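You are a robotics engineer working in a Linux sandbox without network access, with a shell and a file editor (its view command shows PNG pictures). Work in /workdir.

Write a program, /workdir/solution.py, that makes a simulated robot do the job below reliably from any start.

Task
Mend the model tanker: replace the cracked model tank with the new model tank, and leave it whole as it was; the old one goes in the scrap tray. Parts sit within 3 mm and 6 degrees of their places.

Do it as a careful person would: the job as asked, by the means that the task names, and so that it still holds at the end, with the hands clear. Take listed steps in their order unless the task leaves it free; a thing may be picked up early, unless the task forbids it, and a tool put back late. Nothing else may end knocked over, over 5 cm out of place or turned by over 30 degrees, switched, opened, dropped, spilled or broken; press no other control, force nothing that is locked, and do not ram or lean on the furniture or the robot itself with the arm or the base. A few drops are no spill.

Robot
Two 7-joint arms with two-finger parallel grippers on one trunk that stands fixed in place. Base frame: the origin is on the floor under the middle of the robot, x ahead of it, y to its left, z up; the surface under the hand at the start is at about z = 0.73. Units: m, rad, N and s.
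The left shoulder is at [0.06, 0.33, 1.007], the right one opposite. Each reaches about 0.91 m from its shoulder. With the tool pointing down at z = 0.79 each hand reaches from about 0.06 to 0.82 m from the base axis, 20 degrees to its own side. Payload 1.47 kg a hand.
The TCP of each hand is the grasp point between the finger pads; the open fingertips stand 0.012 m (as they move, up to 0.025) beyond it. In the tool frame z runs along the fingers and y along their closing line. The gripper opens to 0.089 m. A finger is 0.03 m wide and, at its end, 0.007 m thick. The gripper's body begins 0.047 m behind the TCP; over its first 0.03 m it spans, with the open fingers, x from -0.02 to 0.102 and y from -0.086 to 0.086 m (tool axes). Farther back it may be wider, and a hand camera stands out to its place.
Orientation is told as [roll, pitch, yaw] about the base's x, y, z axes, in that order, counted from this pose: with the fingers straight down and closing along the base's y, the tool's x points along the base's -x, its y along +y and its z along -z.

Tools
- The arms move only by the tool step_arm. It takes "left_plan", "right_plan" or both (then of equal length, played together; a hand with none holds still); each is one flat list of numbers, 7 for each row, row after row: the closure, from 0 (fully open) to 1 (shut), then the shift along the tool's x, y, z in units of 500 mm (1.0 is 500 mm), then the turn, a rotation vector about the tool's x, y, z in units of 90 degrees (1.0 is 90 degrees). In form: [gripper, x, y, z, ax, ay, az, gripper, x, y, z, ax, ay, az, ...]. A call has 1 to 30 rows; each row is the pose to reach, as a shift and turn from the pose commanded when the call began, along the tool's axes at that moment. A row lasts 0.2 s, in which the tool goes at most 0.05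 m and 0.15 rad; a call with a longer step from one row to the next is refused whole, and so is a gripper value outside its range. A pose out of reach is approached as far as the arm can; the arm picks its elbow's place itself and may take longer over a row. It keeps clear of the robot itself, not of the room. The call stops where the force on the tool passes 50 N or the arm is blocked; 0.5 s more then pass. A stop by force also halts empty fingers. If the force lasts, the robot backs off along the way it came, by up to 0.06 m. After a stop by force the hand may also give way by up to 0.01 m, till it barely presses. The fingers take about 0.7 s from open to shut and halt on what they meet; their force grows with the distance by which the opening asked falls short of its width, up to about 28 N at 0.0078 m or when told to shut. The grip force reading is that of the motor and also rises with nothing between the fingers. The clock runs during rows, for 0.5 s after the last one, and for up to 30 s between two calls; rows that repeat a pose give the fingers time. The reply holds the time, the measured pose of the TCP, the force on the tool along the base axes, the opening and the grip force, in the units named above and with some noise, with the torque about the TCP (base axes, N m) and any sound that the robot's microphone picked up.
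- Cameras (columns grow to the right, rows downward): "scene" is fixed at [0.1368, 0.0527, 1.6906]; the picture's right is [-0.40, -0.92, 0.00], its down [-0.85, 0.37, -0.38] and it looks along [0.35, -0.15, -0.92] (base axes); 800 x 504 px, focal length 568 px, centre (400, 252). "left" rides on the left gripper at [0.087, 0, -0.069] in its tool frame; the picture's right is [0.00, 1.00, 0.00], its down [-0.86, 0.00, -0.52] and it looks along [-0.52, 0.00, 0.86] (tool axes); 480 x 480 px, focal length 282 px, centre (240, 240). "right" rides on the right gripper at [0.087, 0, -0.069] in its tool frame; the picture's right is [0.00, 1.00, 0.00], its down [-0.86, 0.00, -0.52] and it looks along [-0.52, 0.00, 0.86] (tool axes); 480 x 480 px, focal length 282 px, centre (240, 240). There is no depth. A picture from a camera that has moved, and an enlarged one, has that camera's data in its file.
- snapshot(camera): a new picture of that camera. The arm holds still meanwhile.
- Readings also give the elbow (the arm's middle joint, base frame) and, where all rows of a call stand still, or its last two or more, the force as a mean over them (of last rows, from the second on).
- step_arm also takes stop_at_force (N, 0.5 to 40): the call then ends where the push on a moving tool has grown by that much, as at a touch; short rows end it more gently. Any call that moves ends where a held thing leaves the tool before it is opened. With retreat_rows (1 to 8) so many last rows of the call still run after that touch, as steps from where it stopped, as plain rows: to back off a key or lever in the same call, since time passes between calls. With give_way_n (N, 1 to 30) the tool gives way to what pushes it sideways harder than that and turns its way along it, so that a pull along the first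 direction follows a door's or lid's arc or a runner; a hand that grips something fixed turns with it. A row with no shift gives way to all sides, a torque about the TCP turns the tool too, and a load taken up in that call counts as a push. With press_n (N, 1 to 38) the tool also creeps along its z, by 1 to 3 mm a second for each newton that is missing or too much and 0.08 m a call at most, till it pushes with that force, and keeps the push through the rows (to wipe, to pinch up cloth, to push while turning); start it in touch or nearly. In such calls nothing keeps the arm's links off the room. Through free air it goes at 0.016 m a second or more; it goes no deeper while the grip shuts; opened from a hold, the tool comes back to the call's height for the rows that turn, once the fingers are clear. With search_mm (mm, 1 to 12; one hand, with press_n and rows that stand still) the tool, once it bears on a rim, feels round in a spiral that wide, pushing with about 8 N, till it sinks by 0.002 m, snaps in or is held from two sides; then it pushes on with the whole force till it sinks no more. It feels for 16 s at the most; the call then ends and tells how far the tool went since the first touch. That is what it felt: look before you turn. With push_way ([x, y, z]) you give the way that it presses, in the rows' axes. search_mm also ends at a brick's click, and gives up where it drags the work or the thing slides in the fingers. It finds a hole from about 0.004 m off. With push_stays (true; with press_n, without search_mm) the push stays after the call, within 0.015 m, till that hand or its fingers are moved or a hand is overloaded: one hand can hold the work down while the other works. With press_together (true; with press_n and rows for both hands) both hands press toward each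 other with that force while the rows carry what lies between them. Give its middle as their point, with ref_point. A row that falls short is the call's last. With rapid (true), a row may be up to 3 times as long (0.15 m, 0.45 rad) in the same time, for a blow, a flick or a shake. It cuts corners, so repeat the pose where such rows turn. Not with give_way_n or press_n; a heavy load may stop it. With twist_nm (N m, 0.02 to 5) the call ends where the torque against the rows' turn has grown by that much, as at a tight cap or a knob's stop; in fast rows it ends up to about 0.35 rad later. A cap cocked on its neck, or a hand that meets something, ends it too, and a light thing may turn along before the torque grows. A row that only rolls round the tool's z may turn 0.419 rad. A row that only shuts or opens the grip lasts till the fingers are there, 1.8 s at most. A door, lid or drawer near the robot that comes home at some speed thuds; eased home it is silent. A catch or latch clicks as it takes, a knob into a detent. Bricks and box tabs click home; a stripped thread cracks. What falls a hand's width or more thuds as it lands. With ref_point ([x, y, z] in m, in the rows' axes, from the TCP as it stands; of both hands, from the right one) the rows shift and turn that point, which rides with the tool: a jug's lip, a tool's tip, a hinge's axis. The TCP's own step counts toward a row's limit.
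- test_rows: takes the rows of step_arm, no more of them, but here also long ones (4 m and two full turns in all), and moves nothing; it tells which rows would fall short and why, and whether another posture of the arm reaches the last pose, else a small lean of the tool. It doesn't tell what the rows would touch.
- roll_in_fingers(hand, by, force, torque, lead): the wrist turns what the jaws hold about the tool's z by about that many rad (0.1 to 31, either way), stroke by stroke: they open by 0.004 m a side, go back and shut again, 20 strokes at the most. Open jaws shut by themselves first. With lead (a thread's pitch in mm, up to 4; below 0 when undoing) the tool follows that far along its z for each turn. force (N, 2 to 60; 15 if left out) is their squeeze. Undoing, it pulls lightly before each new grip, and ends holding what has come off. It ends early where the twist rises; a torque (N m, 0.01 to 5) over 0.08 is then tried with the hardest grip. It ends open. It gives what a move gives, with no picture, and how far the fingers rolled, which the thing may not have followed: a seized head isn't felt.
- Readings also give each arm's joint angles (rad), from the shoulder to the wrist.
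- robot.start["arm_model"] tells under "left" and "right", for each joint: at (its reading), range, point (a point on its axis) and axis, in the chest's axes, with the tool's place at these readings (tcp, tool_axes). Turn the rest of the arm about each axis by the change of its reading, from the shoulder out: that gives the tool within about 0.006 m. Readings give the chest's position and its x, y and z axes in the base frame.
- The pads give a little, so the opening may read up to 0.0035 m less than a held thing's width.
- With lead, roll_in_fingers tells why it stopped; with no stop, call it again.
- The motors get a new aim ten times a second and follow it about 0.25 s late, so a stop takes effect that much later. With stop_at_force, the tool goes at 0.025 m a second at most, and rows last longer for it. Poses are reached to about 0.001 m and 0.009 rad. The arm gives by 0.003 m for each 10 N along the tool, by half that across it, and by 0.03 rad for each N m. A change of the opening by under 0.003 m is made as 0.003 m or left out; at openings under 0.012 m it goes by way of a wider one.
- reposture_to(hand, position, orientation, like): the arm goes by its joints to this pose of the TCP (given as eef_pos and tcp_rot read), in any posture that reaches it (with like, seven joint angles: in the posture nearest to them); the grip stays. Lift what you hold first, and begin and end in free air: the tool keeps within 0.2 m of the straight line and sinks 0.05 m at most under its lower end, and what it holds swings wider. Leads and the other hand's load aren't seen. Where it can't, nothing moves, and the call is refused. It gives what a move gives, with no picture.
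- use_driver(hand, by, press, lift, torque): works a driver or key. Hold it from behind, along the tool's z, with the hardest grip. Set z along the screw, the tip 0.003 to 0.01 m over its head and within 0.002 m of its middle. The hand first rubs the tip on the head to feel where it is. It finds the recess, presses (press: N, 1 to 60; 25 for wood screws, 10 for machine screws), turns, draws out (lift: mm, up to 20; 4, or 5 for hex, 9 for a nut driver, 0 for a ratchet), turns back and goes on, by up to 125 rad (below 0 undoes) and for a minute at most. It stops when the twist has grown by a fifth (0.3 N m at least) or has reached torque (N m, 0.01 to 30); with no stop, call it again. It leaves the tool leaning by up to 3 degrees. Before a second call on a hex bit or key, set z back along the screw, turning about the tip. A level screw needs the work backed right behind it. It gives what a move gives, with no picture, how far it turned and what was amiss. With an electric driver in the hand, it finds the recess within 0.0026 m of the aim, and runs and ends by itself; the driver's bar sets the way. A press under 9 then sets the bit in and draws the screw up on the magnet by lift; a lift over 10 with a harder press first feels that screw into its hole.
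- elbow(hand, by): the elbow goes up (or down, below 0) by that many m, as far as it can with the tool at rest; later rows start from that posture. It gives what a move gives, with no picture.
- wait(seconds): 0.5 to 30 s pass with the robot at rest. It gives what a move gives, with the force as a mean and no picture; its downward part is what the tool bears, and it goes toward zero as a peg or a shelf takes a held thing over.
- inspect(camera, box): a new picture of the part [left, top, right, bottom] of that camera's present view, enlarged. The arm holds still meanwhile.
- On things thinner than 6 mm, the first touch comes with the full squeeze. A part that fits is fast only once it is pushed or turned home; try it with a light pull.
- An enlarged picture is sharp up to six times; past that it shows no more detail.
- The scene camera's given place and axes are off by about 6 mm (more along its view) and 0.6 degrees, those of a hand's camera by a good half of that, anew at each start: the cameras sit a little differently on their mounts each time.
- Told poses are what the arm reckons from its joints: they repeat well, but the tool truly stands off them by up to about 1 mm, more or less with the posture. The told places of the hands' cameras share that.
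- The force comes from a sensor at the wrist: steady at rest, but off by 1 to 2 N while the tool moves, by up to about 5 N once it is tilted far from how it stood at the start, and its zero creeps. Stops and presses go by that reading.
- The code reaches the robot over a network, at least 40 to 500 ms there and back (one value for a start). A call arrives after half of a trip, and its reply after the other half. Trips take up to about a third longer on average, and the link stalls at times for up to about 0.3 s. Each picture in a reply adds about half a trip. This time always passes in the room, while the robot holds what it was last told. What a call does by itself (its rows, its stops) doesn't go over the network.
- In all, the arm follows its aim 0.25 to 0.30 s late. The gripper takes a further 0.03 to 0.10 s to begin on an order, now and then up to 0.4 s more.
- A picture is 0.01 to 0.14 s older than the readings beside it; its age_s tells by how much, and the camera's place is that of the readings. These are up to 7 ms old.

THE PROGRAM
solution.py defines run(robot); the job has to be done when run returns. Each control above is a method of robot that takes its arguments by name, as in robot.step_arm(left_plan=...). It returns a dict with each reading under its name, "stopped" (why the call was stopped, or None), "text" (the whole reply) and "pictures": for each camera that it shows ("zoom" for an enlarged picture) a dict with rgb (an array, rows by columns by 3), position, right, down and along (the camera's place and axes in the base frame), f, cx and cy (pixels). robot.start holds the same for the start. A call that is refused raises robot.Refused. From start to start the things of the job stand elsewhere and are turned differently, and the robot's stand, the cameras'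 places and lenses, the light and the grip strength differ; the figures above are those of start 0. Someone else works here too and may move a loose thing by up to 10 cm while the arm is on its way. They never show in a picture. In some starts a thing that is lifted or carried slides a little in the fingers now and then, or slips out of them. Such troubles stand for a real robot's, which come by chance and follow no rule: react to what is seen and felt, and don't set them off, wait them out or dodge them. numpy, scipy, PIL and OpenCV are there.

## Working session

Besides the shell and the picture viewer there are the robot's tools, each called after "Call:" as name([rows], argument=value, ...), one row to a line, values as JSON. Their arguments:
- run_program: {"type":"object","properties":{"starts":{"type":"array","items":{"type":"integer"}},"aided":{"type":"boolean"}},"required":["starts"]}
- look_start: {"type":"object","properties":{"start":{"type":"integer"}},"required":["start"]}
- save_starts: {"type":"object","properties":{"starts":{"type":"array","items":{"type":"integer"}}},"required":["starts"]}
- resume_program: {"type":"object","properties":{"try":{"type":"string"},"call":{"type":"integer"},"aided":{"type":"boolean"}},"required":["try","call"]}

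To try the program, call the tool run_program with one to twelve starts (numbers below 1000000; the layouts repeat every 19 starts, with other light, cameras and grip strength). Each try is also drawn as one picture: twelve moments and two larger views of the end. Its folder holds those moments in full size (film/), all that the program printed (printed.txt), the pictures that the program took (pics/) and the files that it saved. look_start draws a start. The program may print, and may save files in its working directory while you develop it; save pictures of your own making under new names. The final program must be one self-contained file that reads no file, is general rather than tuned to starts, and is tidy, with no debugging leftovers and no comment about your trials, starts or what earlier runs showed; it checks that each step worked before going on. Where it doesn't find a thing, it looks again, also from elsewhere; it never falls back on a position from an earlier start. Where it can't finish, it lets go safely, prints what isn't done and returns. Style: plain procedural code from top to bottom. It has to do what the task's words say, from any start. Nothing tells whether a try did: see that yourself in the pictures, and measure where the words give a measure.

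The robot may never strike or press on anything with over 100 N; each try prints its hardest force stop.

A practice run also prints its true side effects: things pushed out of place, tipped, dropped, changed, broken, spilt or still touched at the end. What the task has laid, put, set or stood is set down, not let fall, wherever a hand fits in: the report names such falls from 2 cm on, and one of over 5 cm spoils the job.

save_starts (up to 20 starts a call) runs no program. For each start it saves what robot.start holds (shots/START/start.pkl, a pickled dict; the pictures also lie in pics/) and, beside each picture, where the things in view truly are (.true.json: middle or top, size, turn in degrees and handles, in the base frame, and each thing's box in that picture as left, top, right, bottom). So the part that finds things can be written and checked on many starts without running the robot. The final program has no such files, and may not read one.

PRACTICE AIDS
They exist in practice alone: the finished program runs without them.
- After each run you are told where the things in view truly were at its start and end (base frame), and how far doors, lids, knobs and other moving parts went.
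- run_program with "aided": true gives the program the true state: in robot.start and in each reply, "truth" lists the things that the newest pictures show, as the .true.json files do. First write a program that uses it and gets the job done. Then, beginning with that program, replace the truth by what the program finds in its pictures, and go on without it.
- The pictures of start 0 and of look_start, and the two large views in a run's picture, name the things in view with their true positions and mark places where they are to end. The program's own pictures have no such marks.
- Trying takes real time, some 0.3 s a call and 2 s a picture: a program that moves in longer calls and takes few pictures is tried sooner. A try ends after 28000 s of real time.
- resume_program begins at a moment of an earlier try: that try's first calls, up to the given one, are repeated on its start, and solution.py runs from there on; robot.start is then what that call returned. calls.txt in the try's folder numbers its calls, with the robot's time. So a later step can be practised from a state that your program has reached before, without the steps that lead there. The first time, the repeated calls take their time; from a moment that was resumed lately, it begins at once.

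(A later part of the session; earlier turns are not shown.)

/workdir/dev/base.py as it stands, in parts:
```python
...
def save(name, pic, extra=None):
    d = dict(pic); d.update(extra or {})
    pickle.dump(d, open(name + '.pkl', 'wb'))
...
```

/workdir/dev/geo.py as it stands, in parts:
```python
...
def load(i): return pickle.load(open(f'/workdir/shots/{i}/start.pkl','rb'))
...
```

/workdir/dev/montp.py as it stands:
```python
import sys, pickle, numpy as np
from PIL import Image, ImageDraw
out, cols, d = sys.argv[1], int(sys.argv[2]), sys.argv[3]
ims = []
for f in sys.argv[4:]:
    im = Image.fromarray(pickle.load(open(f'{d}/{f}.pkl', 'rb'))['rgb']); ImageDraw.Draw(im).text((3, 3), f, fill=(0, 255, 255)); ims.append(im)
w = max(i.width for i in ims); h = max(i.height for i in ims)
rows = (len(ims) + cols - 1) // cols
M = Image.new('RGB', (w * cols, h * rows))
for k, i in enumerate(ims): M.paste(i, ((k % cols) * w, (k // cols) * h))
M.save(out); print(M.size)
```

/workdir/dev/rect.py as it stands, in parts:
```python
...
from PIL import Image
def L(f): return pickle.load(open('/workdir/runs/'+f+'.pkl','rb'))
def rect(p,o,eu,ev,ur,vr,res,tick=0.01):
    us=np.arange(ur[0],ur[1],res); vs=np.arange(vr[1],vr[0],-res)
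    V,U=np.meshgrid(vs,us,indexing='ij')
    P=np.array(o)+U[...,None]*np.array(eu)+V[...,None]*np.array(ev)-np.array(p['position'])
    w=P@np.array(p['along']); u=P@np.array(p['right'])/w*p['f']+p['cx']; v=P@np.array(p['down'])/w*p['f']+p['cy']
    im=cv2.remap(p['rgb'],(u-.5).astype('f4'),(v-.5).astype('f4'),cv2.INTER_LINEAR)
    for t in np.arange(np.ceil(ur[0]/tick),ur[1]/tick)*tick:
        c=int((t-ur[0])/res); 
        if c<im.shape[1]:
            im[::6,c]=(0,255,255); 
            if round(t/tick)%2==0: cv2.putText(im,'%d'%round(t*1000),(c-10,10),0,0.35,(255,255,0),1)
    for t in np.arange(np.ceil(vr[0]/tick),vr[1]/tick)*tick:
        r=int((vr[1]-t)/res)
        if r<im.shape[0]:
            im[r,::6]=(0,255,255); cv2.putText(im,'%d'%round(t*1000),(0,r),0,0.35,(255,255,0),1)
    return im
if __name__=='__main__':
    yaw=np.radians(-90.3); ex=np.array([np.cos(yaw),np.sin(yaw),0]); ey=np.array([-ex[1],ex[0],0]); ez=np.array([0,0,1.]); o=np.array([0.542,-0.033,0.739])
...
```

View /workdir/v/a.png

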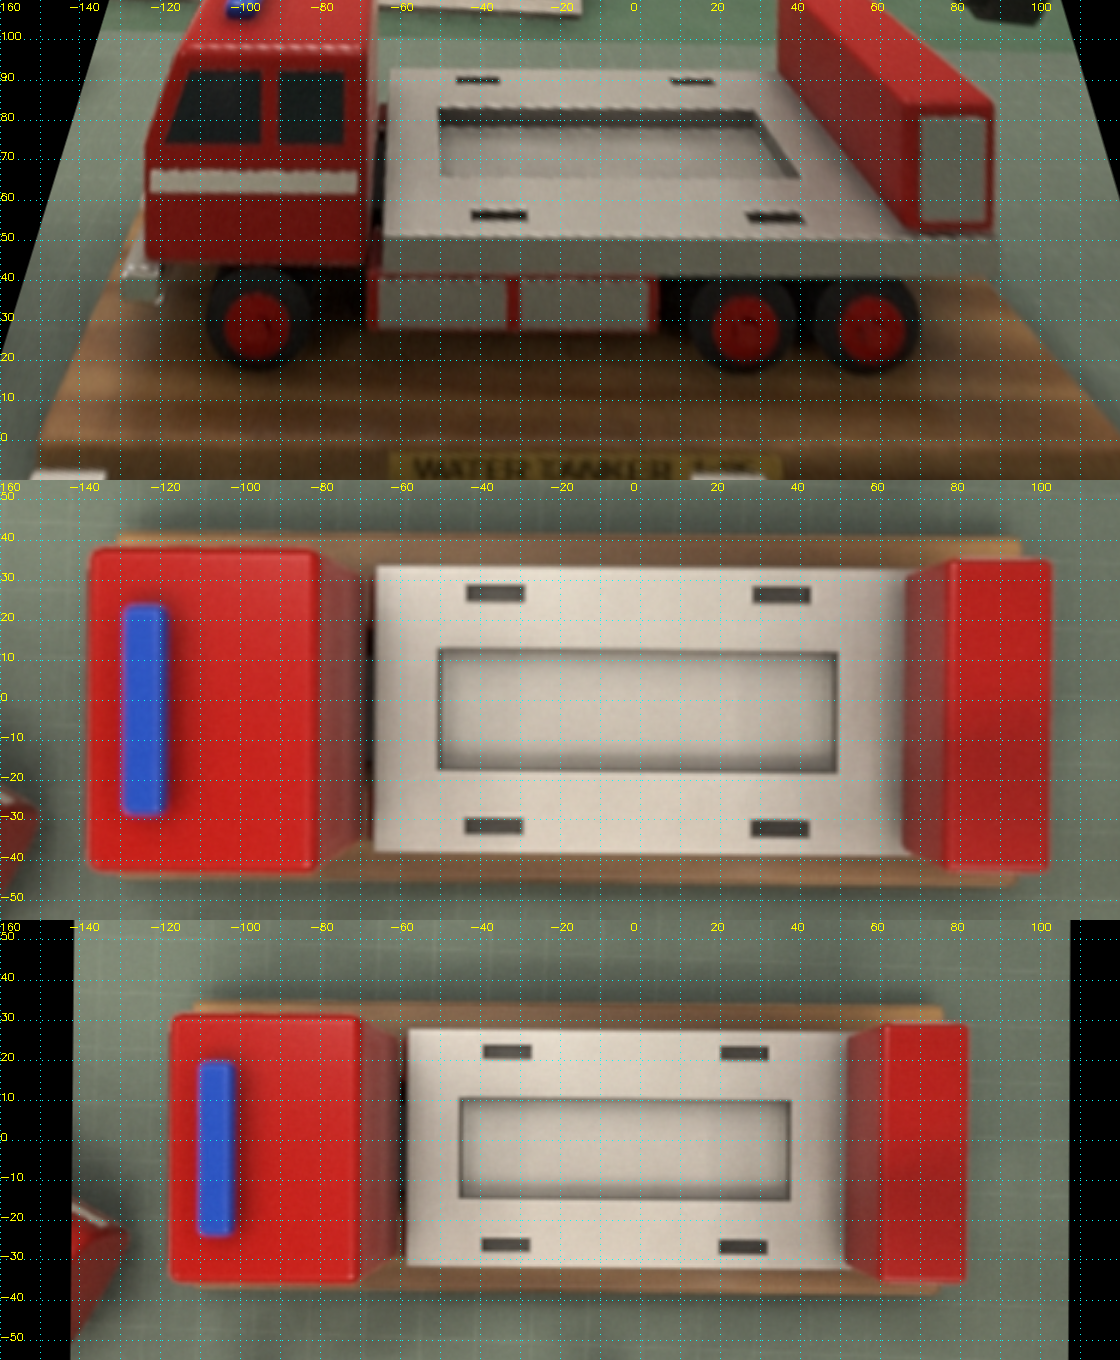

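```bash
cd /workdir; cat > dev/vis0.py <<'EOF'
"""parametric models + bundle adjustment (development only)"""
import numpy as np, cv2, pickle, itertools
from scipy.spatial.transform import Rotation as Rot
from scipy.ndimage import gaussian_filter1d
from PIL import Image
G = np.array([d for d in itertools.product(range(-2, 3), repeat=3) if max(map(abs, d)) == 2], float)
BALL = G / np.linalg.norm(G, axis=1)[:, None]
def pose(t=(0, 0, 0), rv=(0, 0, 0)):
    T = np.eye(4); T[:3, :3] = Rot.from_rotvec(rv).as_matrix(); T[:3, 3] = t; return T
def ap(T, P): return P @ T[:3, :3].T + T[:3, 3]
def rnd(P, r):
    P = np.array(P, float)
    return (P[:, None] + BALL * r).reshape(-1, 3) if r else P
def box(x0, x1, y0, y1, z0, z1, r=0):
    return rnd(list(itertools.product((x0 + r, x1 - r), (y0 + r, y1 - r), (z0 + r, z1 - r))), r)
def cyl(axis, c, rad, a0, a1, n=24):
    t = np.arange(n) * 2 * np.pi / n
    P = np.array([[c[0] + rad * np.cos(k), c[1] + rad * np.sin(k), a] for a in (a0, a1) for k in t])
    return P if axis == 'z' else P[:, [0, 2, 1]]
def mir(P): return P * [1, -1, 1]
D = dict(bx0=-148, bx1=112, by=50, bz=12, br=1.0, dx0=-66, dx1=90, dy=36, dz0=40, dz1=50, px=50.4, py=15.4, sx=36, sxh=7.4, sy=29.2, syh=2.2,
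  cx0=-126, cx1=-69, cy=34, cz0=44, cz1=99, cxs=-117, czs=72, cr=2.0, lx0=-109, lx1=-99, ly=22, lz=103, lr=1.5, kx0=66, kx1=89, ky=34, kz=84, kr=1.5,
  stx0=-124, stx1=-72, stz0=62, stz1=67.5, shx0=69.5, shx1=86, shz0=54, shz1=80,
  s_x=7, s_y=31, s_z0=50, s_z1=53, s_r=0.6, s_yi=27.5, s_tz=3, s_tx=0.8, s_ty=0.6, s_ly=16.5, s_lh=1.2, s_lz=60, s_lx=7, s_lr=0.6,
  l_x=66, l_y=14, l_yi=11, l_z=10, l_r=0.5, l_p=10, l_rr=1.4, l_rz=5,
  t_x=60, t_y=27, t_z0=5, t_z1=50, t_n=3.0, t_r=1.5, t_cr=8, t_cz=53, t_kx=50, t_ky=15, t_sx=55, t_sz0=24, t_sz1=29,
  r_x=85, r_y=50, r_z=24, r_r=8, r_d=4, r_t=1.0, r_i=3)
def chassis(d):
    S = [(box(d['bx0'], d['bx1'], -d['by'], d['by'], 0, d['bz'], d['br']), 'wood', 1), (box(d['dx0'], d['dx1'], -d['dy'], d['dy'], d['dz0'], d['dz1']), 'grey', 1)]
    z = d['dz1']
    S.append((box(-d['px'], d['px'], -d['py'], d['py'], z + .02, z + .03), 'hole', 2))
    for a in (-1, 1):
        for b in (-1, 1):
            S.append((box(a * d['sx'] - d['sxh'], a * d['sx'] + d['sxh'], b * d['sy'] - d['syh'], b * d['sy'] + d['syh'], z + .02, z + .03), 'dark', 2))
    r = d['cr']
    prof = [(d['cx0'] + r, d['cz0'] + r), (d['cx0'] + r, d['czs']), (d['cxs'] + r, d['cz1'] - r), (d['cx1'] - r, d['cz1'] - r), (d['cx1'] - r, d['cz0'] + r)]
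    S.append((rnd([(x, s * (d['cy'] - r), z) for x, z in prof for s in (-1, 1)], r), 'red', 1))
    S.append((box(d['lx0'], d['lx1'], -d['ly'], d['ly'], d['cz1'] - 1.5, d['lz'], d['lr']), 'blue', 1))
    S.append((box(d['kx0'], d['kx1'], -d['ky'], d['ky'], d['dz1'] - 0.1, d['kz'], d['kr']), 'red', 1))
    for P in (box(d['stx0'], d['stx1'], d['cy'] + .1, d['cy'] + .2, d['stz0'], d['stz1']), box(d['shx0'], d['shx1'], d['ky'] + .1, d['ky'] + .2, d['shz0'], d['shz1'])):
        S += [(P, 'grey', 1), (mir(P), 'grey', 1)]
    S.append((box(-131, 74, -36.5, 36.5, 14, 40), 'dark', 0))
    return S
def strap(d):
    x, y, yi = d['s_x'], d['s_y'], d['s_yi']
    leg = np.vstack([box(-x, x, yi, y, d['s_tz'], d['s_z0']), box(-x + d['s_tx'], x - d['s_tx'], yi + d['s_ty'], y - d['s_ty'], 0, 0.01)])
    lug = box(-d['s_lx'], d['s_lx'], d['s_ly'] - d['s_lh'], d['s_ly'] + d['s_lh'], d['s_z1'] - 1, d['s_lz'], d['s_lr'])
    return [(box(-x, x, -y, y, d['s_z0'], d['s_z1'], d['s_r']), 'grey', 1), (leg, 'grey', 1), (mir(leg), 'grey', 1), (lug, 'grey', 1), (mir(lug), 'grey', 1)]
def ladder(d):
    rail = box(-d['l_x'], d['l_x'], d['l_yi'], d['l_y'], 0, d['l_z'], d['l_r'])
    return [(rail, 'yellow', 1), (mir(rail), 'yellow', 1)] + [(cyl('y', (k * d['l_p'], d['l_rz']), d['l_rr'], -d['l_yi'] - 1, d['l_yi'] + 1, 12), 'yellow', 1) for k in range(-6, 7)]
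def tank(d):
    t = np.arange(48) * 2 * np.pi / 48; e = 2 / d['t_n']
    c, s = np.sign(np.cos(t)) * abs(np.cos(t)) ** e, np.sign(np.sin(t)) * abs(np.sin(t)) ** e
    zc, h, r = (d['t_z0'] + d['t_z1']) / 2, (d['t_z1'] - d['t_z0']) / 2, d['t_r']
    P = [np.c_[np.full(48, sg * (d['t_x'] - r + r * np.sin(a))), c * (d['t_y'] - r + r * np.cos(a)), zc + s * (h - r + r * np.cos(a))] for sg in (-1, 1) for a in (0, np.pi / 4, np.pi / 2)]
    st = box(-d['t_sx'], d['t_sx'], d['t_y'] + .05, d['t_y'] + .1, d['t_sz0'], d['t_sz1'])
    return [(np.vstack(P), 'red', 1), (cyl('z', (0, 0), d['t_cr'], d['t_z1'] - .3, d['t_cz']), 'grey', 1), (box(-d['t_kx'], d['t_kx'], -d['t_ky'], d['t_ky'], 0, 7), 'dark', 1), (st, 'grey', 1), (mir(st), 'grey', 1)]
def tray(d):
    def ring(x, y, r, z):
        return [(a * (x - r + r * np.cos(t)), b * (y - r + r * np.sin(t)), z) for a in (-1, 1) for b in (-1, 1) for t in np.linspace(0, np.pi / 2, 5)]
    return [(np.array(ring(d['r_x'], d['r_y'], d['r_r'], d['r_z'] - d['r_t'])), 'grey', 2)]
def campose(p):
    T = np.eye(4); R = np.c_[p['right'], p['down'], p['along']]; u, _, v = np.linalg.svd(R); T[:3, :3] = u @ v; T[:3, 3] = np.array(p['position']) * 1000; return T
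def proj(p, P): return P[:, :2] / P[:, 2:] * p['f'] + [p['cx'] - .5, p['cy'] - .5]
def hit(P, o, dirs):
    off = (P @ BALL.T).max(0)
    num = off - BALL @ o; den = dirs @ BALL.T
    t = num / np.where(abs(den) < 1e-12, 1e-12, den)
    t0 = np.where(den < 0, t, -1e9).max(1); t1 = np.where(den >= 0, t, 1e9).min(1)
    return np.where((t0 <= t1) & (t1 > 0), t0, np.inf)
def samples(p, bodies, spacing=6):
    """bodies: list of (solids, T_cam_body). returns per sample: body, solid, i, j, t, uv, n"""
    out = []
    H, W = p['rgb'].shape[:2]
    for b, (S, T) in enumerate(bodies):
        for k, (P, col, use) in enumerate(S):
            if not use: continue
            Q = ap(T, P)
            if Q[:, 2].min() < 10: continue
            uv = proj(p, Q)
            idx = cv2.convexHull(uv.astype('f4'), returnPoints=False)[:, 0]
            a, c = uv[idx], uv[np.roll(idx, -1)]
            ln = np.linalg.norm(c - a, axis=1); cum = np.r_[0, np.cumsum(ln)]
            s = np.arange(spacing / 2, cum[-1], spacing); e = np.searchsorted(cum, s) - 1
            t = (s - cum[e]) / ln[e]; i, j = idx[e], np.roll(idx, -1)[e]
            t = t / Q[j, 2] / (t / Q[j, 2] + (1 - t) / Q[i, 2])
            X = Q[i] * (1 - t[:, None]) + Q[j] * t[:, None]; x = proj(p, X)
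            dv = (c - a)[e] / ln[e, None]; n = np.c_[dv[:, 1], -dv[:, 0]]
            n *= np.sign(((x - a.mean(0)) * n).sum(1))[:, None]
            ok = (x > 6).all(1) & (x < [W - 7, H - 7]).all(1)
            if not ok.any(): continue
            i, j, t, X, x, n = i[ok], j[ok], t[ok], X[ok], x[ok], n[ok]
            ok = np.ones(len(x), bool)
            Xo = X + np.c_[n, np.zeros(len(n))] * X[:, 2:] / p['f'] * 2
            Xi = X - np.c_[n, np.zeros(len(n))] * X[:, 2:] / p['f'] * 2
            for b2, (S2, T2) in enumerate(bodies):
                Ti = np.linalg.inv(T2)
                for k2, (P2, col2, use2) in enumerate(S2):
                    if (b2, k2) == (b, k): continue
                    th = hit(P2, Ti[:3, 3], Xo @ Ti[:3, :3].T); ti = hit(P2, Ti[:3, 3], Xi @ Ti[:3, :3].T)
                    m = 1 - (3.0 if use == 2 else 1.5) / X[:, 2]
                    ok &= (th > m) & (ti > m)
                    if col2 == col: ok &= ~np.isfinite(th) | (th > 1 + 12 / X[:, 2])
            if ok.any(): out.append(dict(b=b, k=k, i=i[ok], j=j[ok], t=t[ok], x=x[ok], n=n[ok]))
    return out
def edges(p, x, n, reach):
    s = np.arange(-reach - 4, reach + 5.0); im = p['rgb'].astype('f4'); tg = np.c_[-n[:, 1], n[:, 0]]
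    pr = 0
    for k in (-2, -1, 0, 1, 2):
        g = (x + tg * k)[:, None] + n[:, None] * s[None, :, None]
        pr = pr + cv2.remap(im, g[..., 0].astype('f4'), g[..., 1].astype('f4'), cv2.INTER_LINEAR, borderMode=cv2.BORDER_REPLICATE) / 5
    g = np.linalg.norm(gaussian_filter1d(pr, 1.0, axis=1, order=1), axis=2)
    a, b, c = g[:, 3:-5], g[:, 4:-4], g[:, 5:-3]
    pk = (b > a) & (b >= c); sub = np.clip(0.5 * (a - c) / (a - 2 * b + c - 1e-9), -.5, .5)
    return s[4:-4] + sub, np.where(pk & (b > 2.5), b / (b + 12), 0)
def fingers(opening, f=None):
    w = opening * 500; e = np.interp(opening, [0, 0.028, 0.062, 0.089], [25, 24.5, 20.5, 12])
    A = np.vstack([box(-16, 16, w - .5, w + 8, e - 30, e + .5), box(-16, 16, w - .5, w + 22, e - 70, e - 45)])
    B = np.vstack([box(-12, 12, w + 2, w + 22, e - 60, e - 35), box(-12, 12, 20, 90, -60, -50)])
    return [(A, 'dark', 0), (mir(A), 'dark', 0), (B, 'dark', 0), (mir(B), 'dark', 0), (box(-20, 20, -60, 60, -80, -47), 'white', 0)]
CAMT = np.eye(4); CAMT[:3, :3] = np.c_[[0, 1, 0], [-0.857, 0, -0.5154], [-0.5154, 0, 0.857]]; CAMT[:3, 3] = [87, 0, -69]
EOF
cat > dev/ba.py <<'EOF'
import sys, glob; sys.path.insert(0, '/workdir/dev')
from vis0 import *
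from scipy.optimize import least_squares
np.set_printoptions(precision=2, suppress=True, linewidth=200)
def LD(f): return pickle.load(open('/workdir/runs/' + f + '.pkl', 'rb'))
views = []
for f in sorted(glob.glob('/workdir/runs/005_start13/v*.pkl')):
    p = pickle.load(open(f, 'rb')); k = int(f[-8:-6]); p['name'] = f[-9:-4]; p['cam'] = 0 if k < 15 else 1; p['view'] = k; views.append(p)
for j in range(4):
    p = LD(f'004_start13/emptytop_{j}'); p['name'] = f'top{j}'; p['cam'] = 0; p['view'] = 22; views.append(p)
objs = [(chassis, [542, -33, -90.3], 0), (strap, [419, -30, -91], 0), (strap, [420, 89, -91], 0), (ladder, [410, -179, -91], 0), (tank, [510, -303, -91], 4), (tank, [520, 200, 61], 0), (tray, [510, -303, -92], 0)]
fixed = {'t_z0'} & set()
keys = [k for k in D if k not in ('dz0', 'cz0', 'r_d', 'r_i', 'r_z')]
NO, NV = len(objs), 23
x = np.zeros(len(keys) + NO * 3 + 12 + NV * 6)
sig = np.r_[[0.5 if k[-1] == 'r' or k == 't_n' else 2.0 for k in keys], [3, 3, 2] * NO, [3, 3, 3, .35, .35, .35] * 2, [.35, .35, .35, .07, .07, .07] * NV]
try: x = np.load('/workdir/dev/ba.npy')
except Exception: pass
def unpack(x):
    d = dict(D)
    for k, v in zip(keys, x): d[k] = D[k] + v
    o = x[len(keys):len(keys) + NO * 3].reshape(-1, 3); c = x[len(keys) + NO * 3:][:12].reshape(2, 6); v = x[-NV * 6:].reshape(-1, 6)
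    Ts = [pose([q[0] + e[0], q[1] + e[1], 739 + z], [0, 0, np.radians(q[2] + e[2])]) for (f, q, z), e in zip(objs, o)]
    return d, Ts, c, v
def p6(v): return pose(v[:3], np.radians(v[3:]))
def camT(p, c, v): return campose(p) @ np.linalg.inv(CAMT) @ p6(v[p['view']]) @ CAMT @ p6(c[p['cam']])
def draw(names, out, cols=3):
    d, Ts, c, v = unpack(x); Ms = [f(d) for f, _, _ in objs]; ims = []
    for p in views:
        if p['name'] not in names: continue
        Ci = np.linalg.inv(camT(p, c, v)); im = p['rgb'].copy()
        for s in samples(p, [(M, Ci @ T) for M, T in zip(Ms, Ts)] + [(fingers(p['opening']), np.linalg.inv(CAMT))], 4):
            for q in s['x']: im[int(round(q[1])), int(round(q[0]))] = (0, 255, 255)
        ims.append(im)
    while len(ims) % cols: ims.append(ims[0] * 0)
    Image.fromarray(np.vstack([np.hstack(ims[i:i + cols]) for i in range(0, len(ims), cols)])).save(out)
if __name__ == '__main__':
  for stage, (mm, freedims) in enumerate(eval(sys.argv[1])):
    d, Ts, c, v = unpack(x); Ms = [f(d) for f, _, _ in objs]
    rows = []; Hh = np.diag(1 / sig ** 2); 
    dM = []
    for ki in range(len(keys)):
        x2 = x.copy(); x2[ki] += 0.01; d2 = unpack(x2)[0]
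        cache = {f: f(d2) for f in set(o[0] for o in objs)}
        dM.append({(b, k): (cache[objs[b][0]][k][0] - Ms[b][k][0]) / 0.01 for b in range(NO) for k in range(len(Ms[b])) if abs(cache[objs[b][0]][k][0] - Ms[b][k][0]).max() > 1e-9})
    J = []; Cn = []; St = []; Sc = []; Tag = []
    for p in views:
        Ci = np.linalg.inv(camT(p, c, v))
        for s in samples(p, [(M, Ci @ T) for M, T in zip(Ms, Ts)] + [(fingers(p['opening']), np.linalg.inv(CAMT))], 8):
            b, k = s['b'], s['k']; t = s['t'][:, None]; lerp = lambda P: P[s['i']] * (1 - t) + P[s['j']] * t
            P = lerp(Ms[b][k][0]); f0 = proj(p, ap(Ci @ Ts[b], P)); Jr = np.zeros((len(P), len(x)), 'f4')
            for ki in range(len(keys)):
                if (b, k) in dM[ki] and freedims: Jr[:, ki] = ((proj(p, ap(Ci @ Ts[b], P + 0.01 * lerp(dM[ki][b, k]))) - f0) * s['n']).sum(1) / 0.01
            for m in range(3):
                e = np.zeros(3); e[m] = .01; T2 = pose([e[0], e[1], 0]) @ Ts[b] @ pose(rv=[0, 0, np.radians(e[2])])
                Jr[:, len(keys) + b * 3 + m] = ((proj(p, ap(Ci @ T2, P)) - f0) * s['n']).sum(1) / .01
            for m in range(6):
                c2 = c.copy(); c2[p['cam'], m] += .01; Jr[:, len(keys) + NO * 3 + p['cam'] * 6 + m] = ((proj(p, ap(np.linalg.inv(camT(p, c2, v)) @ Ts[b], P)) - f0) * s['n']).sum(1) / .01
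                v2 = v.copy(); v2[p['view'], m] += .01; Jr[:, len(x) - NV * 6 + p['view'] * 6 + m] = ((proj(p, ap(np.linalg.inv(camT(p, c, v2)) @ Ts[b], P)) - f0) * s['n']).sum(1) / .01
            ppm = p['f'] / ap(Ci @ Ts[b], P)[:, 2]
            pos, st = edges(p, s['x'], s['n'], 24)
            J.append(Jr / ppm[:, None].astype('f4')); Cn.append(pos / ppm[:, None]); St.append(st); Sc.append(ppm); Tag += [(b, k)] * len(P)
    J, Cn, St, Sc = np.vstack(J), np.vstack(Cn), np.vstack(St), np.concatenate(Sc); dx = np.zeros(len(x))
    for sg in np.geomspace(mm, mm / 2, 6):
        s_ = np.maximum(sg, 0.7 / Sc)
        r = Cn - (J @ dx)[:, None]; w = St * np.exp(-.5 * (r / s_[:, None]) ** 2); k = w.argmax(1); ar = np.arange(len(k))
        w = w[ar, k] / (s_ * 2) ** 2; y = Cn[ar, k]
        dx = np.linalg.solve(Hh + (J.T * w.astype('f4')) @ J, J.T @ (w * y) - Hh @ x)
    x = x + dx; res = y - J @ dx
    print(stage, len(y), 'median |res| mm', np.median(abs(res)), 'px', np.median(abs(res * Sc)))
  np.save('/workdir/dev/ba.npy', x)
  d, Ts, c, v = unpack(x)
  print({k: round(float(d[k]), 2) for k in d}); print(c); print([np.r_[T[:2, 3], np.degrees(np.arctan2(T[1, 0], T[0, 0]))] for T in Ts]); print('view rms', v.std(0))
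  draw(sys.argv[2].split(','), '/workdir/v/a.png')
EOF
rm -f dev/ba.npy; time python3 dev/ba.py "[(3,0),(2,0),(1.5,1),(1,1),(.6,1),(.4,1),(.3,1)]" v00_0,v02_1,v05_0,v09_0,v10_0,v11_0,v14_0,v17_0,v21_0
```

```text
0 16553 median |res| mm 0.33335576593055816 px 0.9462824616922989
1 16547 median |res| mm 0.27486295182986925 px 0.8060984113617526
2 16533 median |res| mm 0.13087760683101646 px 0.3650097685427397
3 16763 median |res| mm 0.11240872261584153 px 0.3168906912337835
4 16791 median |res| mm 0.0979902299591749 px 0.27812847423478826
5 16756 median |res| mm 0.08850205040249415 px 0.2509316564385621
6 16732 median |res| mm 0.08293898396844766 px 0.23544644433428194
{'bx0': -147.62, 'bx1': 111.55, 'by': 49.93, 'bz': 13.02, 'br': 1.19, 'dx0': -65.85, 'dx1': 89.94, 'dy': 35.91, 'dz0': 40.0, 'dz1': 51.18, 'px': 50.49, 'py': 15.55, 'sx': 35.97, 'sxh': 7.39, 'sy': 29.38, 'syh': 2.19, 'cx0': -127.84, 'cx1': -70.17, 'cy': 34.72, 'cz0': 44.0, 'cz1': 97.43, 'cxs': -119.64, 'czs': 70.81, 'cr': 3.11, 'lx0': -109.74, 'lx1': -101.04, 'ly': 22.04, 'lz': 103.31, 'lr': 2.74, 'kx0': 66.14, 'kx1': 90.11, 'ky': 34.92, 'kz': 85.62, 'kr': 2.73, 'stx0': -125.07, 'stx1': -72.78, 'stz0': 60.98, 'stz1': 66.55, 'shx0': 70.17, 'shx1': 86.33, 'shz0': 54.0, 'shz1': 81.51, 's_x': 6.88, 's_y': 31.14, 's_z0': 49.59, 's_z1': 55.02, 's_r': 1.99, 's_yi': 27.5, 's_tz': 2.0, 's_tx': -0.01, 's_ty': 0.19, 's_ly': 16.15, 's_lh': 1.23, 's_lz': 59.49, 's_lx': 6.72, 's_lr': 0.68, 'l_x': 65.76, 'l_y': 13.96, 'l_yi': 11.15, 'l_z': 9.77, 'l_r': 0.34, 'l_p': 9.99, 'l_rr': 1.21, 'l_rz': 5.22, 't_x': 59.92, 't_y': 26.88, 't_z0': 7.03, 't_z1': 49.17, 't_n': 3.66, 't_r': 2.52, 't_cr': 8.01, 't_cz': 51.46, 't_kx': 50.34, 't_ky': 13.64, 't_sx': 56.04, 't_sz0': 25.28, 't_sz1': 30.97, 'r_x': 84.72, 'r_y': 49.55, 'r_z': 24.0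, 'r_r': 7.7, 'r_d': 4.0, 'r_t': 1.34, 'r_i': 3.0}
[[ 3.34  1.62 -3.25  0.36 -0.33 -0.32]
 [-2.06  1.65  8.55 -0.49  0.03  0.25]]
[array([541.06, -32.21, -90.43]), array([418.71, -29.23, -90.57]), array([419.39,  89.81, -90.64]), array([ 410.03, -178.75,  -90.89]), array([ 509.22, -302.74,  -90.64]), array([519.89, 199.43,  60.53]), array([ 509.53, -303.08,  -92.26])]
view rms [0.21 0.09 0.11 0.03 0.03 0.02]
real	0m38.155s
user	0m39.685s
sys	0m0.343s
```

View /workdir/v/a.png

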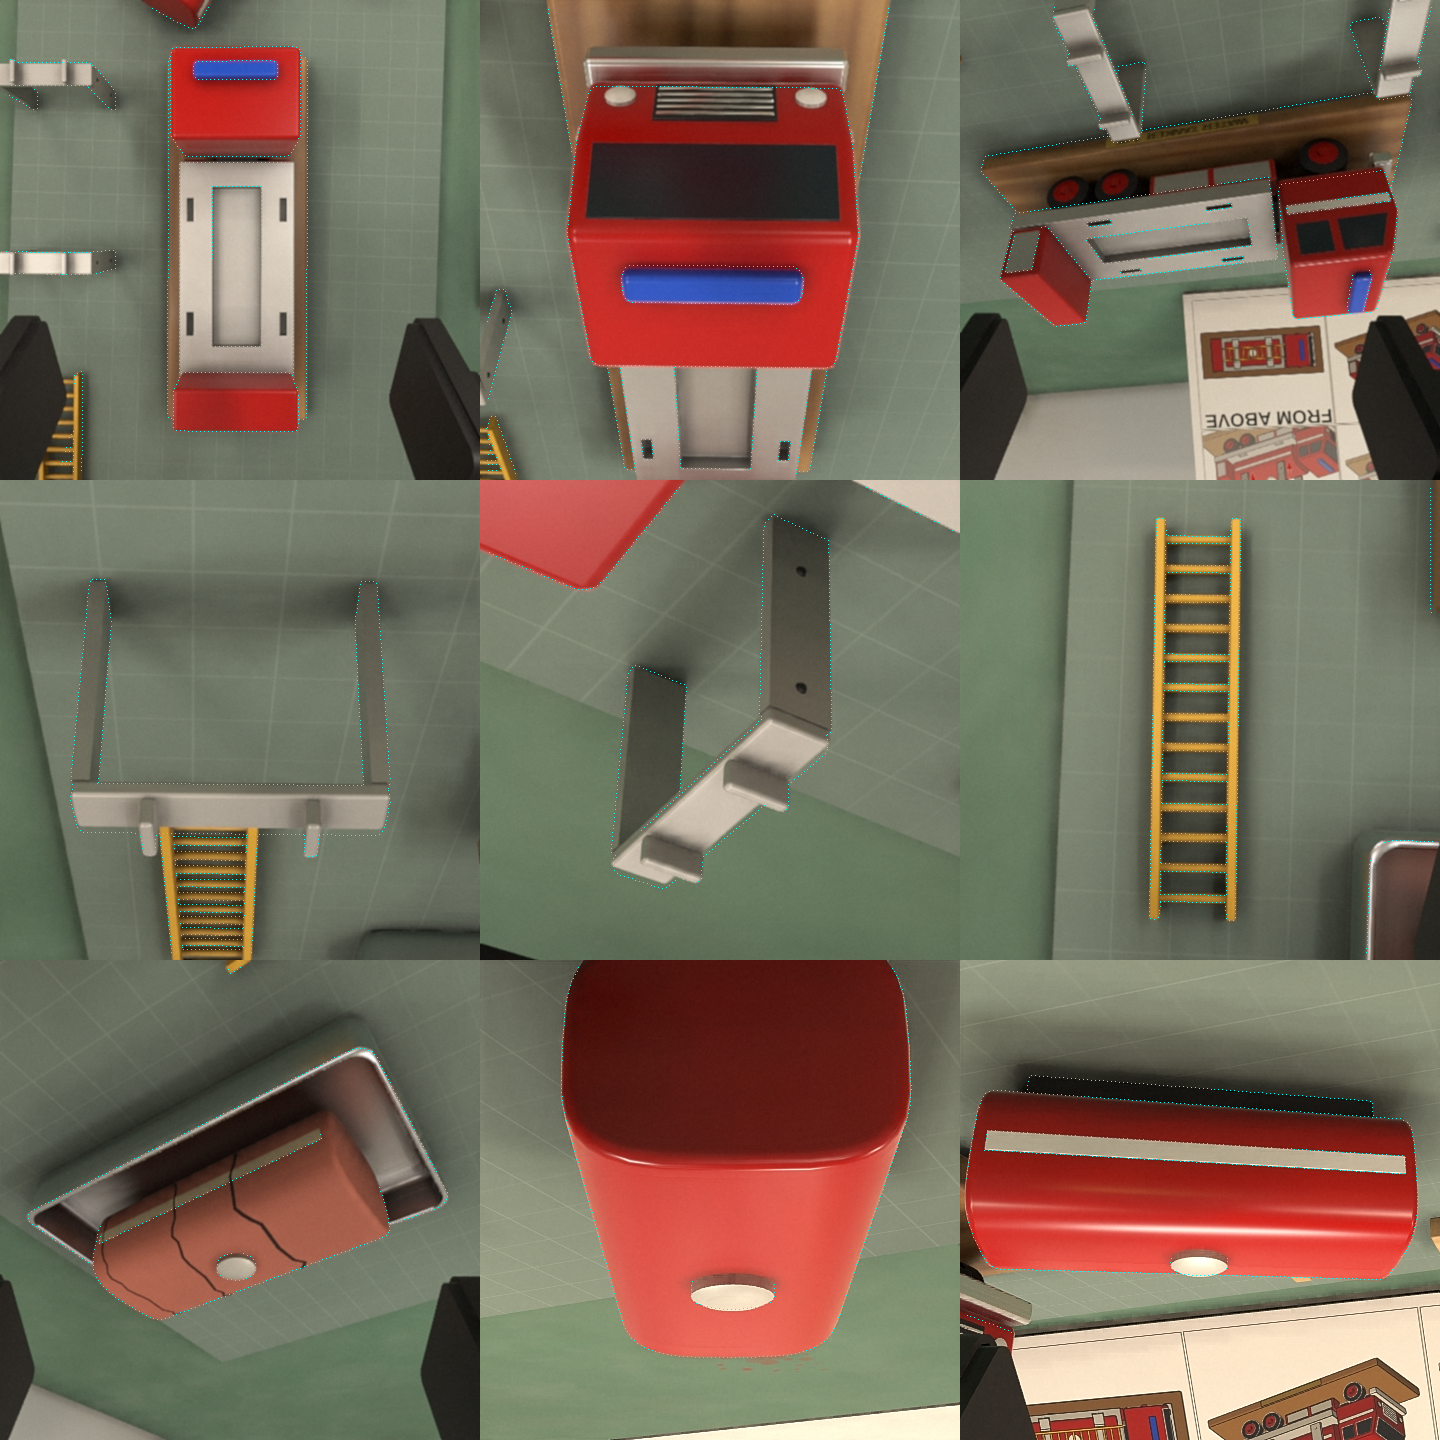

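```bash
cd /workdir; python3 - <<'EOF'
import re
s=open('dev/vis0.py').read()
s=s.replace("def chassis(d):","""D.update({'bx0': -148, 'bx1': 112, 'by': 50, 'bz': 13.0, 'br': 1.2, 'dx0': -66, 'dx1': 90, 'dy': 36, 'dz0': 41.0, 'dz1': 51.0, 'px': 50.5, 'py': 15.5, 'sx': 36, 'sxh': 7.4, 'sy': 29.4, 'syh': 2.2, 'cx0': -128, 'cx1': -70, 'cy': 35, 'cz0': 44.0, 'cz1': 97.4, 'cxs': -119.6, 'czs': 70.8, 'cr': 3.0, 'lx0': -110, 'lx1': -101, 'ly': 22, 'lz': 103, 'lr': 2, 'kx0': 66, 'kx1': 90, 'ky': 35, 'kz': 85.3, 'kr': 2.5, 'stx0': -125, 'stx1': -73, 'stz0': 61, 'stz1': 66.5, 'shx0': 70, 'shx1': 86, 'shz0': 54.0, 'shz1': 81.5, 's_x': 7, 's_y': 31.2, 's_z0': 50, 's_z1': 53, 's_r': 0.7, 's_yi': 27.6, 's_tz': 3.0, 's_tx': 0.5, 's_ty': 0.5, 's_ly': 16.15, 's_lh': 1.23, 's_lz': 59.5, 's_lx': 7, 's_lr': 0.7, 'l_x': 66, 'l_yi': 11.1, 'l_rr': 1.2, 't_z0': 6, 't_z1': 49.2, 't_n': 3.66, 't_r': 2.5, 't_cz': 51.3, 't_dz': 53, 't_kx': 50, 't_ky': 15, 't_sx': 56, 't_sz0': 25.3, 't_sz1': 31, 'f0': 0, 'f1': 0, 'k0': 0, 'k1': 0})
def chassis(d):""")
s=s.replace("(cyl('z', (0, 0), d['t_cr'], d['t_z1'] - .3, d['t_cz']), 'grey', 1)","(np.vstack([cyl('z', (0, 0), d['t_cr'], d['t_z1'] - .3, d['t_cz']), cyl('z', (0, 0), d['t_cr'] * .6, d['t_cz'], d['t_cz'] * .36 + .64 * d['t_dz']), [[0, 0, d['t_dz']]]]), 'grey', 1)")
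s=s.replace("def proj(p, P): return P[:, :2] / P[:, 2:] * p['f'] + [p['cx'] - .5, p['cy'] - .5]","""def proj(p, P):
    q = P[:, :2] / P[:, 2:]
    return q * (1 + p.get('df', 0) / 200 + p.get('k', 0) / 100 * (q * q).sum(1, keepdims=True)) * p['f'] + [p['cx'] - .5, p['cy'] - .5]""")
open('dev/vis0.py','w').write(s)
s=open('dev/ba.py').read()
s=s.replace("    for p in views:\n        Ci = np.linalg.inv(camT(p, c, v))\n","    for p in views:\n        Ci = np.linalg.inv(camT(p, c, v)); p['df'] = d['f%d' % p['cam']]; p['k'] = d['k%d' % p['cam']]\n")
s=s.replace("            for m in range(3):\n","            for kk, nm in (('df', 'f'), ('k', 'k')):\n                if freedims == 2: Jr[:, keys.index(nm + str(p['cam']))] = ((proj({**p, kk: p[kk] + .01}, ap(Ci @ Ts[b], P)) - f0) * s['n']).sum(1) / .01\n            for m in range(3):\n")
s=s.replace("0.5 if k[-1] == 'r' or k == 't_n' else 2.0","0.1 if k[-1] == 'r' or k == 't_n' else 2 if k in ('f0','f1','k0','k1') else 0.5").replace("[3, 3, 3, .35, .35, .35] * 2","[4, 4, 8, .35, .35, .35] * 2")
s=s.replace("except Exception: pass","except Exception: x[-NV * 6 - 12:-NV * 6] = [3.34,1.62,-3.25,0.36,-0.33,-0.32,-2.06,1.65,8.55,-0.49,0.03,0.25]")
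s=s.replace("objs = [(chassis, [542, -33, -90.3], 0), (strap, [419, -30, -91], 0), (strap, [420, 89, -91], 0), (ladder, [410, -179, -91], 0), (tank, [510, -303, -91], 4), (tank, [520, 200, 61], 0), (tray, [510, -303, -92], 0)]","objs = [(chassis, [541.06, -32.21, -90.43], 0), (strap, [418.71, -29.23, -90.57], 0), (strap, [419.39, 89.81, -90.64], 0), (ladder, [410.03, -178.75, -90.89], 0), (tank, [509.22, -302.74, -90.64], 4), (tank, [519.89, 199.43, 60.53], 0), (tray, [509.53, -303.08, -92.26], 0)]")
open('dev/ba.py','w').write(s)
EOF
rm dev/ba.npy;  python3 dev/ba.py "[(.6,0),(.4,1),(.3,1),(.25,1),(.25,1)]" v00_0; cp dev/ba.npy dev/ba1.npy; python3 dev/ba.py "[(.4,2),(.3,2),(.25,2),(.25,2)]" v00_0
python3 dev/montp.py v/a.png 3 runs/004_start13 fing0_0 fing30_0 fing100_0 fing0_1 fing30_1 fing68_3
```

```text
0 16741 median |res| mm 0.11652242408280356 px 0.3407718251345393
1 16746 median |res| mm 0.09142367746017313 px 0.2641163729161432
2 16717 median |res| mm 0.08439372837939423 px 0.23811188108019482
3 16709 median |res| mm 0.08276234927986129 px 0.23545388732926806
4 16707 median |res| mm 0.08217798416742644 px 0.23374152125261047
{'bx0': -147.65, 'bx1': 111.56, 'by': 49.95, 'bz': 12.94, 'br': 1.23, 'dx0': -65.92, 'dx1': 90.09, 'dy': 35.93, 'dz0': 41.0, 'dz1': 51.01, 'px': 50.54, 'py': 15.57, 'sx': 35.99, 'sxh': 7.39, 'sy': 29.39, 'syh': 2.19, 'cx0': -127.89, 'cx1': -70.18, 'cy': 34.73, 'cz0': 44.0, 'cz1': 97.26, 'cxs': -119.74, 'czs': 70.66, 'cr': 3.04, 'lx0': -109.73, 'lx1': -101.08, 'ly': 21.91, 'lz': 102.83, 'lr': 2.1, 'kx0': 66.2, 'kx1': 90.12, 'ky': 34.92, 'kz': 85.41, 'kr': 2.58, 'stx0': -125.12, 'stx1': -72.88, 'stz0': 60.81, 'stz1': 66.38, 'shx0': 70.22, 'shx1': 86.4, 'shz0': 54.0, 'shz1': 81.32, 's_x': 6.85, 's_y': 31.13, 's_z0': 49.41, 's_z1': 52.89, 's_r':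 0.81, 's_yi': 27.48, 's_tz': 2.86, 's_tx': 0.13, 's_ty': 0.28, 's_ly': 16.11, 's_lh': 1.3, 's_lz': 59.44, 's_lx': 6.75, 's_lr': 0.7, 'l_x': 65.78, 'l_y': 13.97, 'l_yi': 11.12, 'l_z': 9.78, 'l_r': 0.46, 'l_p': 9.99, 'l_rr': 1.22, 'l_rz': 5.1, 't_x': 59.92, 't_y': 26.98, 't_z0': 6.75, 't_z1': 48.91, 't_n': 3.62, 't_r': 2.54, 't_cr': 8.01, 't_cz': 51.16, 't_kx': 50.1, 't_ky': 14.08, 't_sx': 56.02, 't_sz0': 25.12, 't_sz1': 30.8, 'r_x': 84.75, 'r_y': 49.59, 'r_z': 24.0, 'r_r': 7.98, 'r_d': 4.0, 'r_t': 1.47, 'r_i': 3.0, 't_dz': 53.37, 'f0': 0.0, 'f1': 0.0, 'k0': 0.0, 'k1': 0.0}
[[ 3.47  1.59 -3.23  0.36 -0.35 -0.32]
 [-1.74  1.85  8.71 -0.43 -0.05  0.26]]
[array([541.1 , -32.25, -90.43]), array([418.84, -29.14, -90.59]), array([419.42,  89.77, -90.56]), array([ 410.09, -178.71,  -90.9 ]), array([ 509.32, -302.76,  -90.65]), array([519.93, 199.65,  60.49]), array([ 509.59, -303.08,  -92.27])]
view rms [0.25 0.1  0.15 0.02 0.03 0.02]
0 16702 median |res| mm 0.08565158822294311 px 0.24372300247899392
1 16711 median |res| mm 0.08466237244691782 px 0.23806134468586776
2 16708 median |res| mm 0.08351259494022889 px 0.23609162749833293
3 16709 median |res| mm 0.08333100338374114 px 0.23547423910951037
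{'bx0': -147.61, 'bx1': 111.52, 'by': 49.93, 'bz': 12.96, 'br': 1.23, 'dx0': -65.92, 'dx1': 90.08, 'dy': 35.93, 'dz0': 41.0, 'dz1': 51.02, 'px': 50.55, 'py': 15.57, 'sx': 36.0, 'sxh': 7.39, 'sy': 29.39, 'syh': 2.19, 'cx0': -127.91, 'cx1': -70.2, 'cy': 34.74, 'cz0': 44.0, 'cz1': 97.26, 'cxs': -119.75, 'czs': 70.65, 'cr': 3.04, 'lx0': -109.76, 'lx1': -101.11, 'ly': 21.92, 'lz': 102.82, 'lr': 2.1, 'kx0': 66.2, 'kx1': 90.13, 'ky': 34.92, 'kz': 85.4, 'kr': 2.58, 'stx0': -125.13, 'stx1': -72.88, 'stz0': 60.8, 'stz1': 66.37, 'shx0': 70.23, 'shx1': 86.4, 'shz0': 54.0, 'shz1': 81.32, 's_x': 6.85, 's_y': 31.12, 's_z0': 49.41, 's_z1': 52.88, 's_r': 0.82, 's_yi': 27.49, 's_tz': 2.93, 's_tx': 0.13, 's_ty': 0.22, 's_ly': 16.09, 's_lh': 1.32, 's_lz': 59.42, 's_lx': 6.76, 's_lr': 0.7, 'l_x': 65.76, 'l_y': 13.96, 'l_yi': 11.12, 'l_z': 9.78, 'l_r': 0.46, 'l_p': 9.99, 'l_rr': 1.22, 'l_rz': 5.1, 't_x': 59.94, 't_y': 26.98, 't_z0': 6.75, 't_z1': 48.91, 't_n': 3.62, 't_r': 2.56, 't_cr': 8.02, 't_cz': 51.16, 't_kx': 50.12, 't_ky': 14.09, 't_sx': 56.02, 't_sz0': 25.11, 't_sz1': 30.79, 'r_x': 84.75, 'r_y': 49.58, 'r_z': 24.0, 'r_r': 7.98, 'r_d': 4.0, 'r_t': 1.47, 'r_i': 3.0, 't_dz': 53.37, 'f0': 0.36, 'f1': -0.15, 'k0': 0.08, 'k1': 0.18}
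[[ 3.47  1.54 -3.69  0.35 -0.35 -0.32]
 [-1.81  1.81  8.88 -0.43 -0.04  0.25]]
[array([541.08, -32.24, -90.44]), array([418.84, -29.15, -90.58]), array([419.42,  89.79, -90.61]), array([ 410.08, -178.67,  -90.91]), array([ 509.29, -302.71,  -90.65]), array([519.95, 199.6 ,  60.49]), array([ 509.56, -303.03,  -92.28])]
view rms [0.26 0.11 0.14 0.02 0.03 0.02]
(1440, 960)
```

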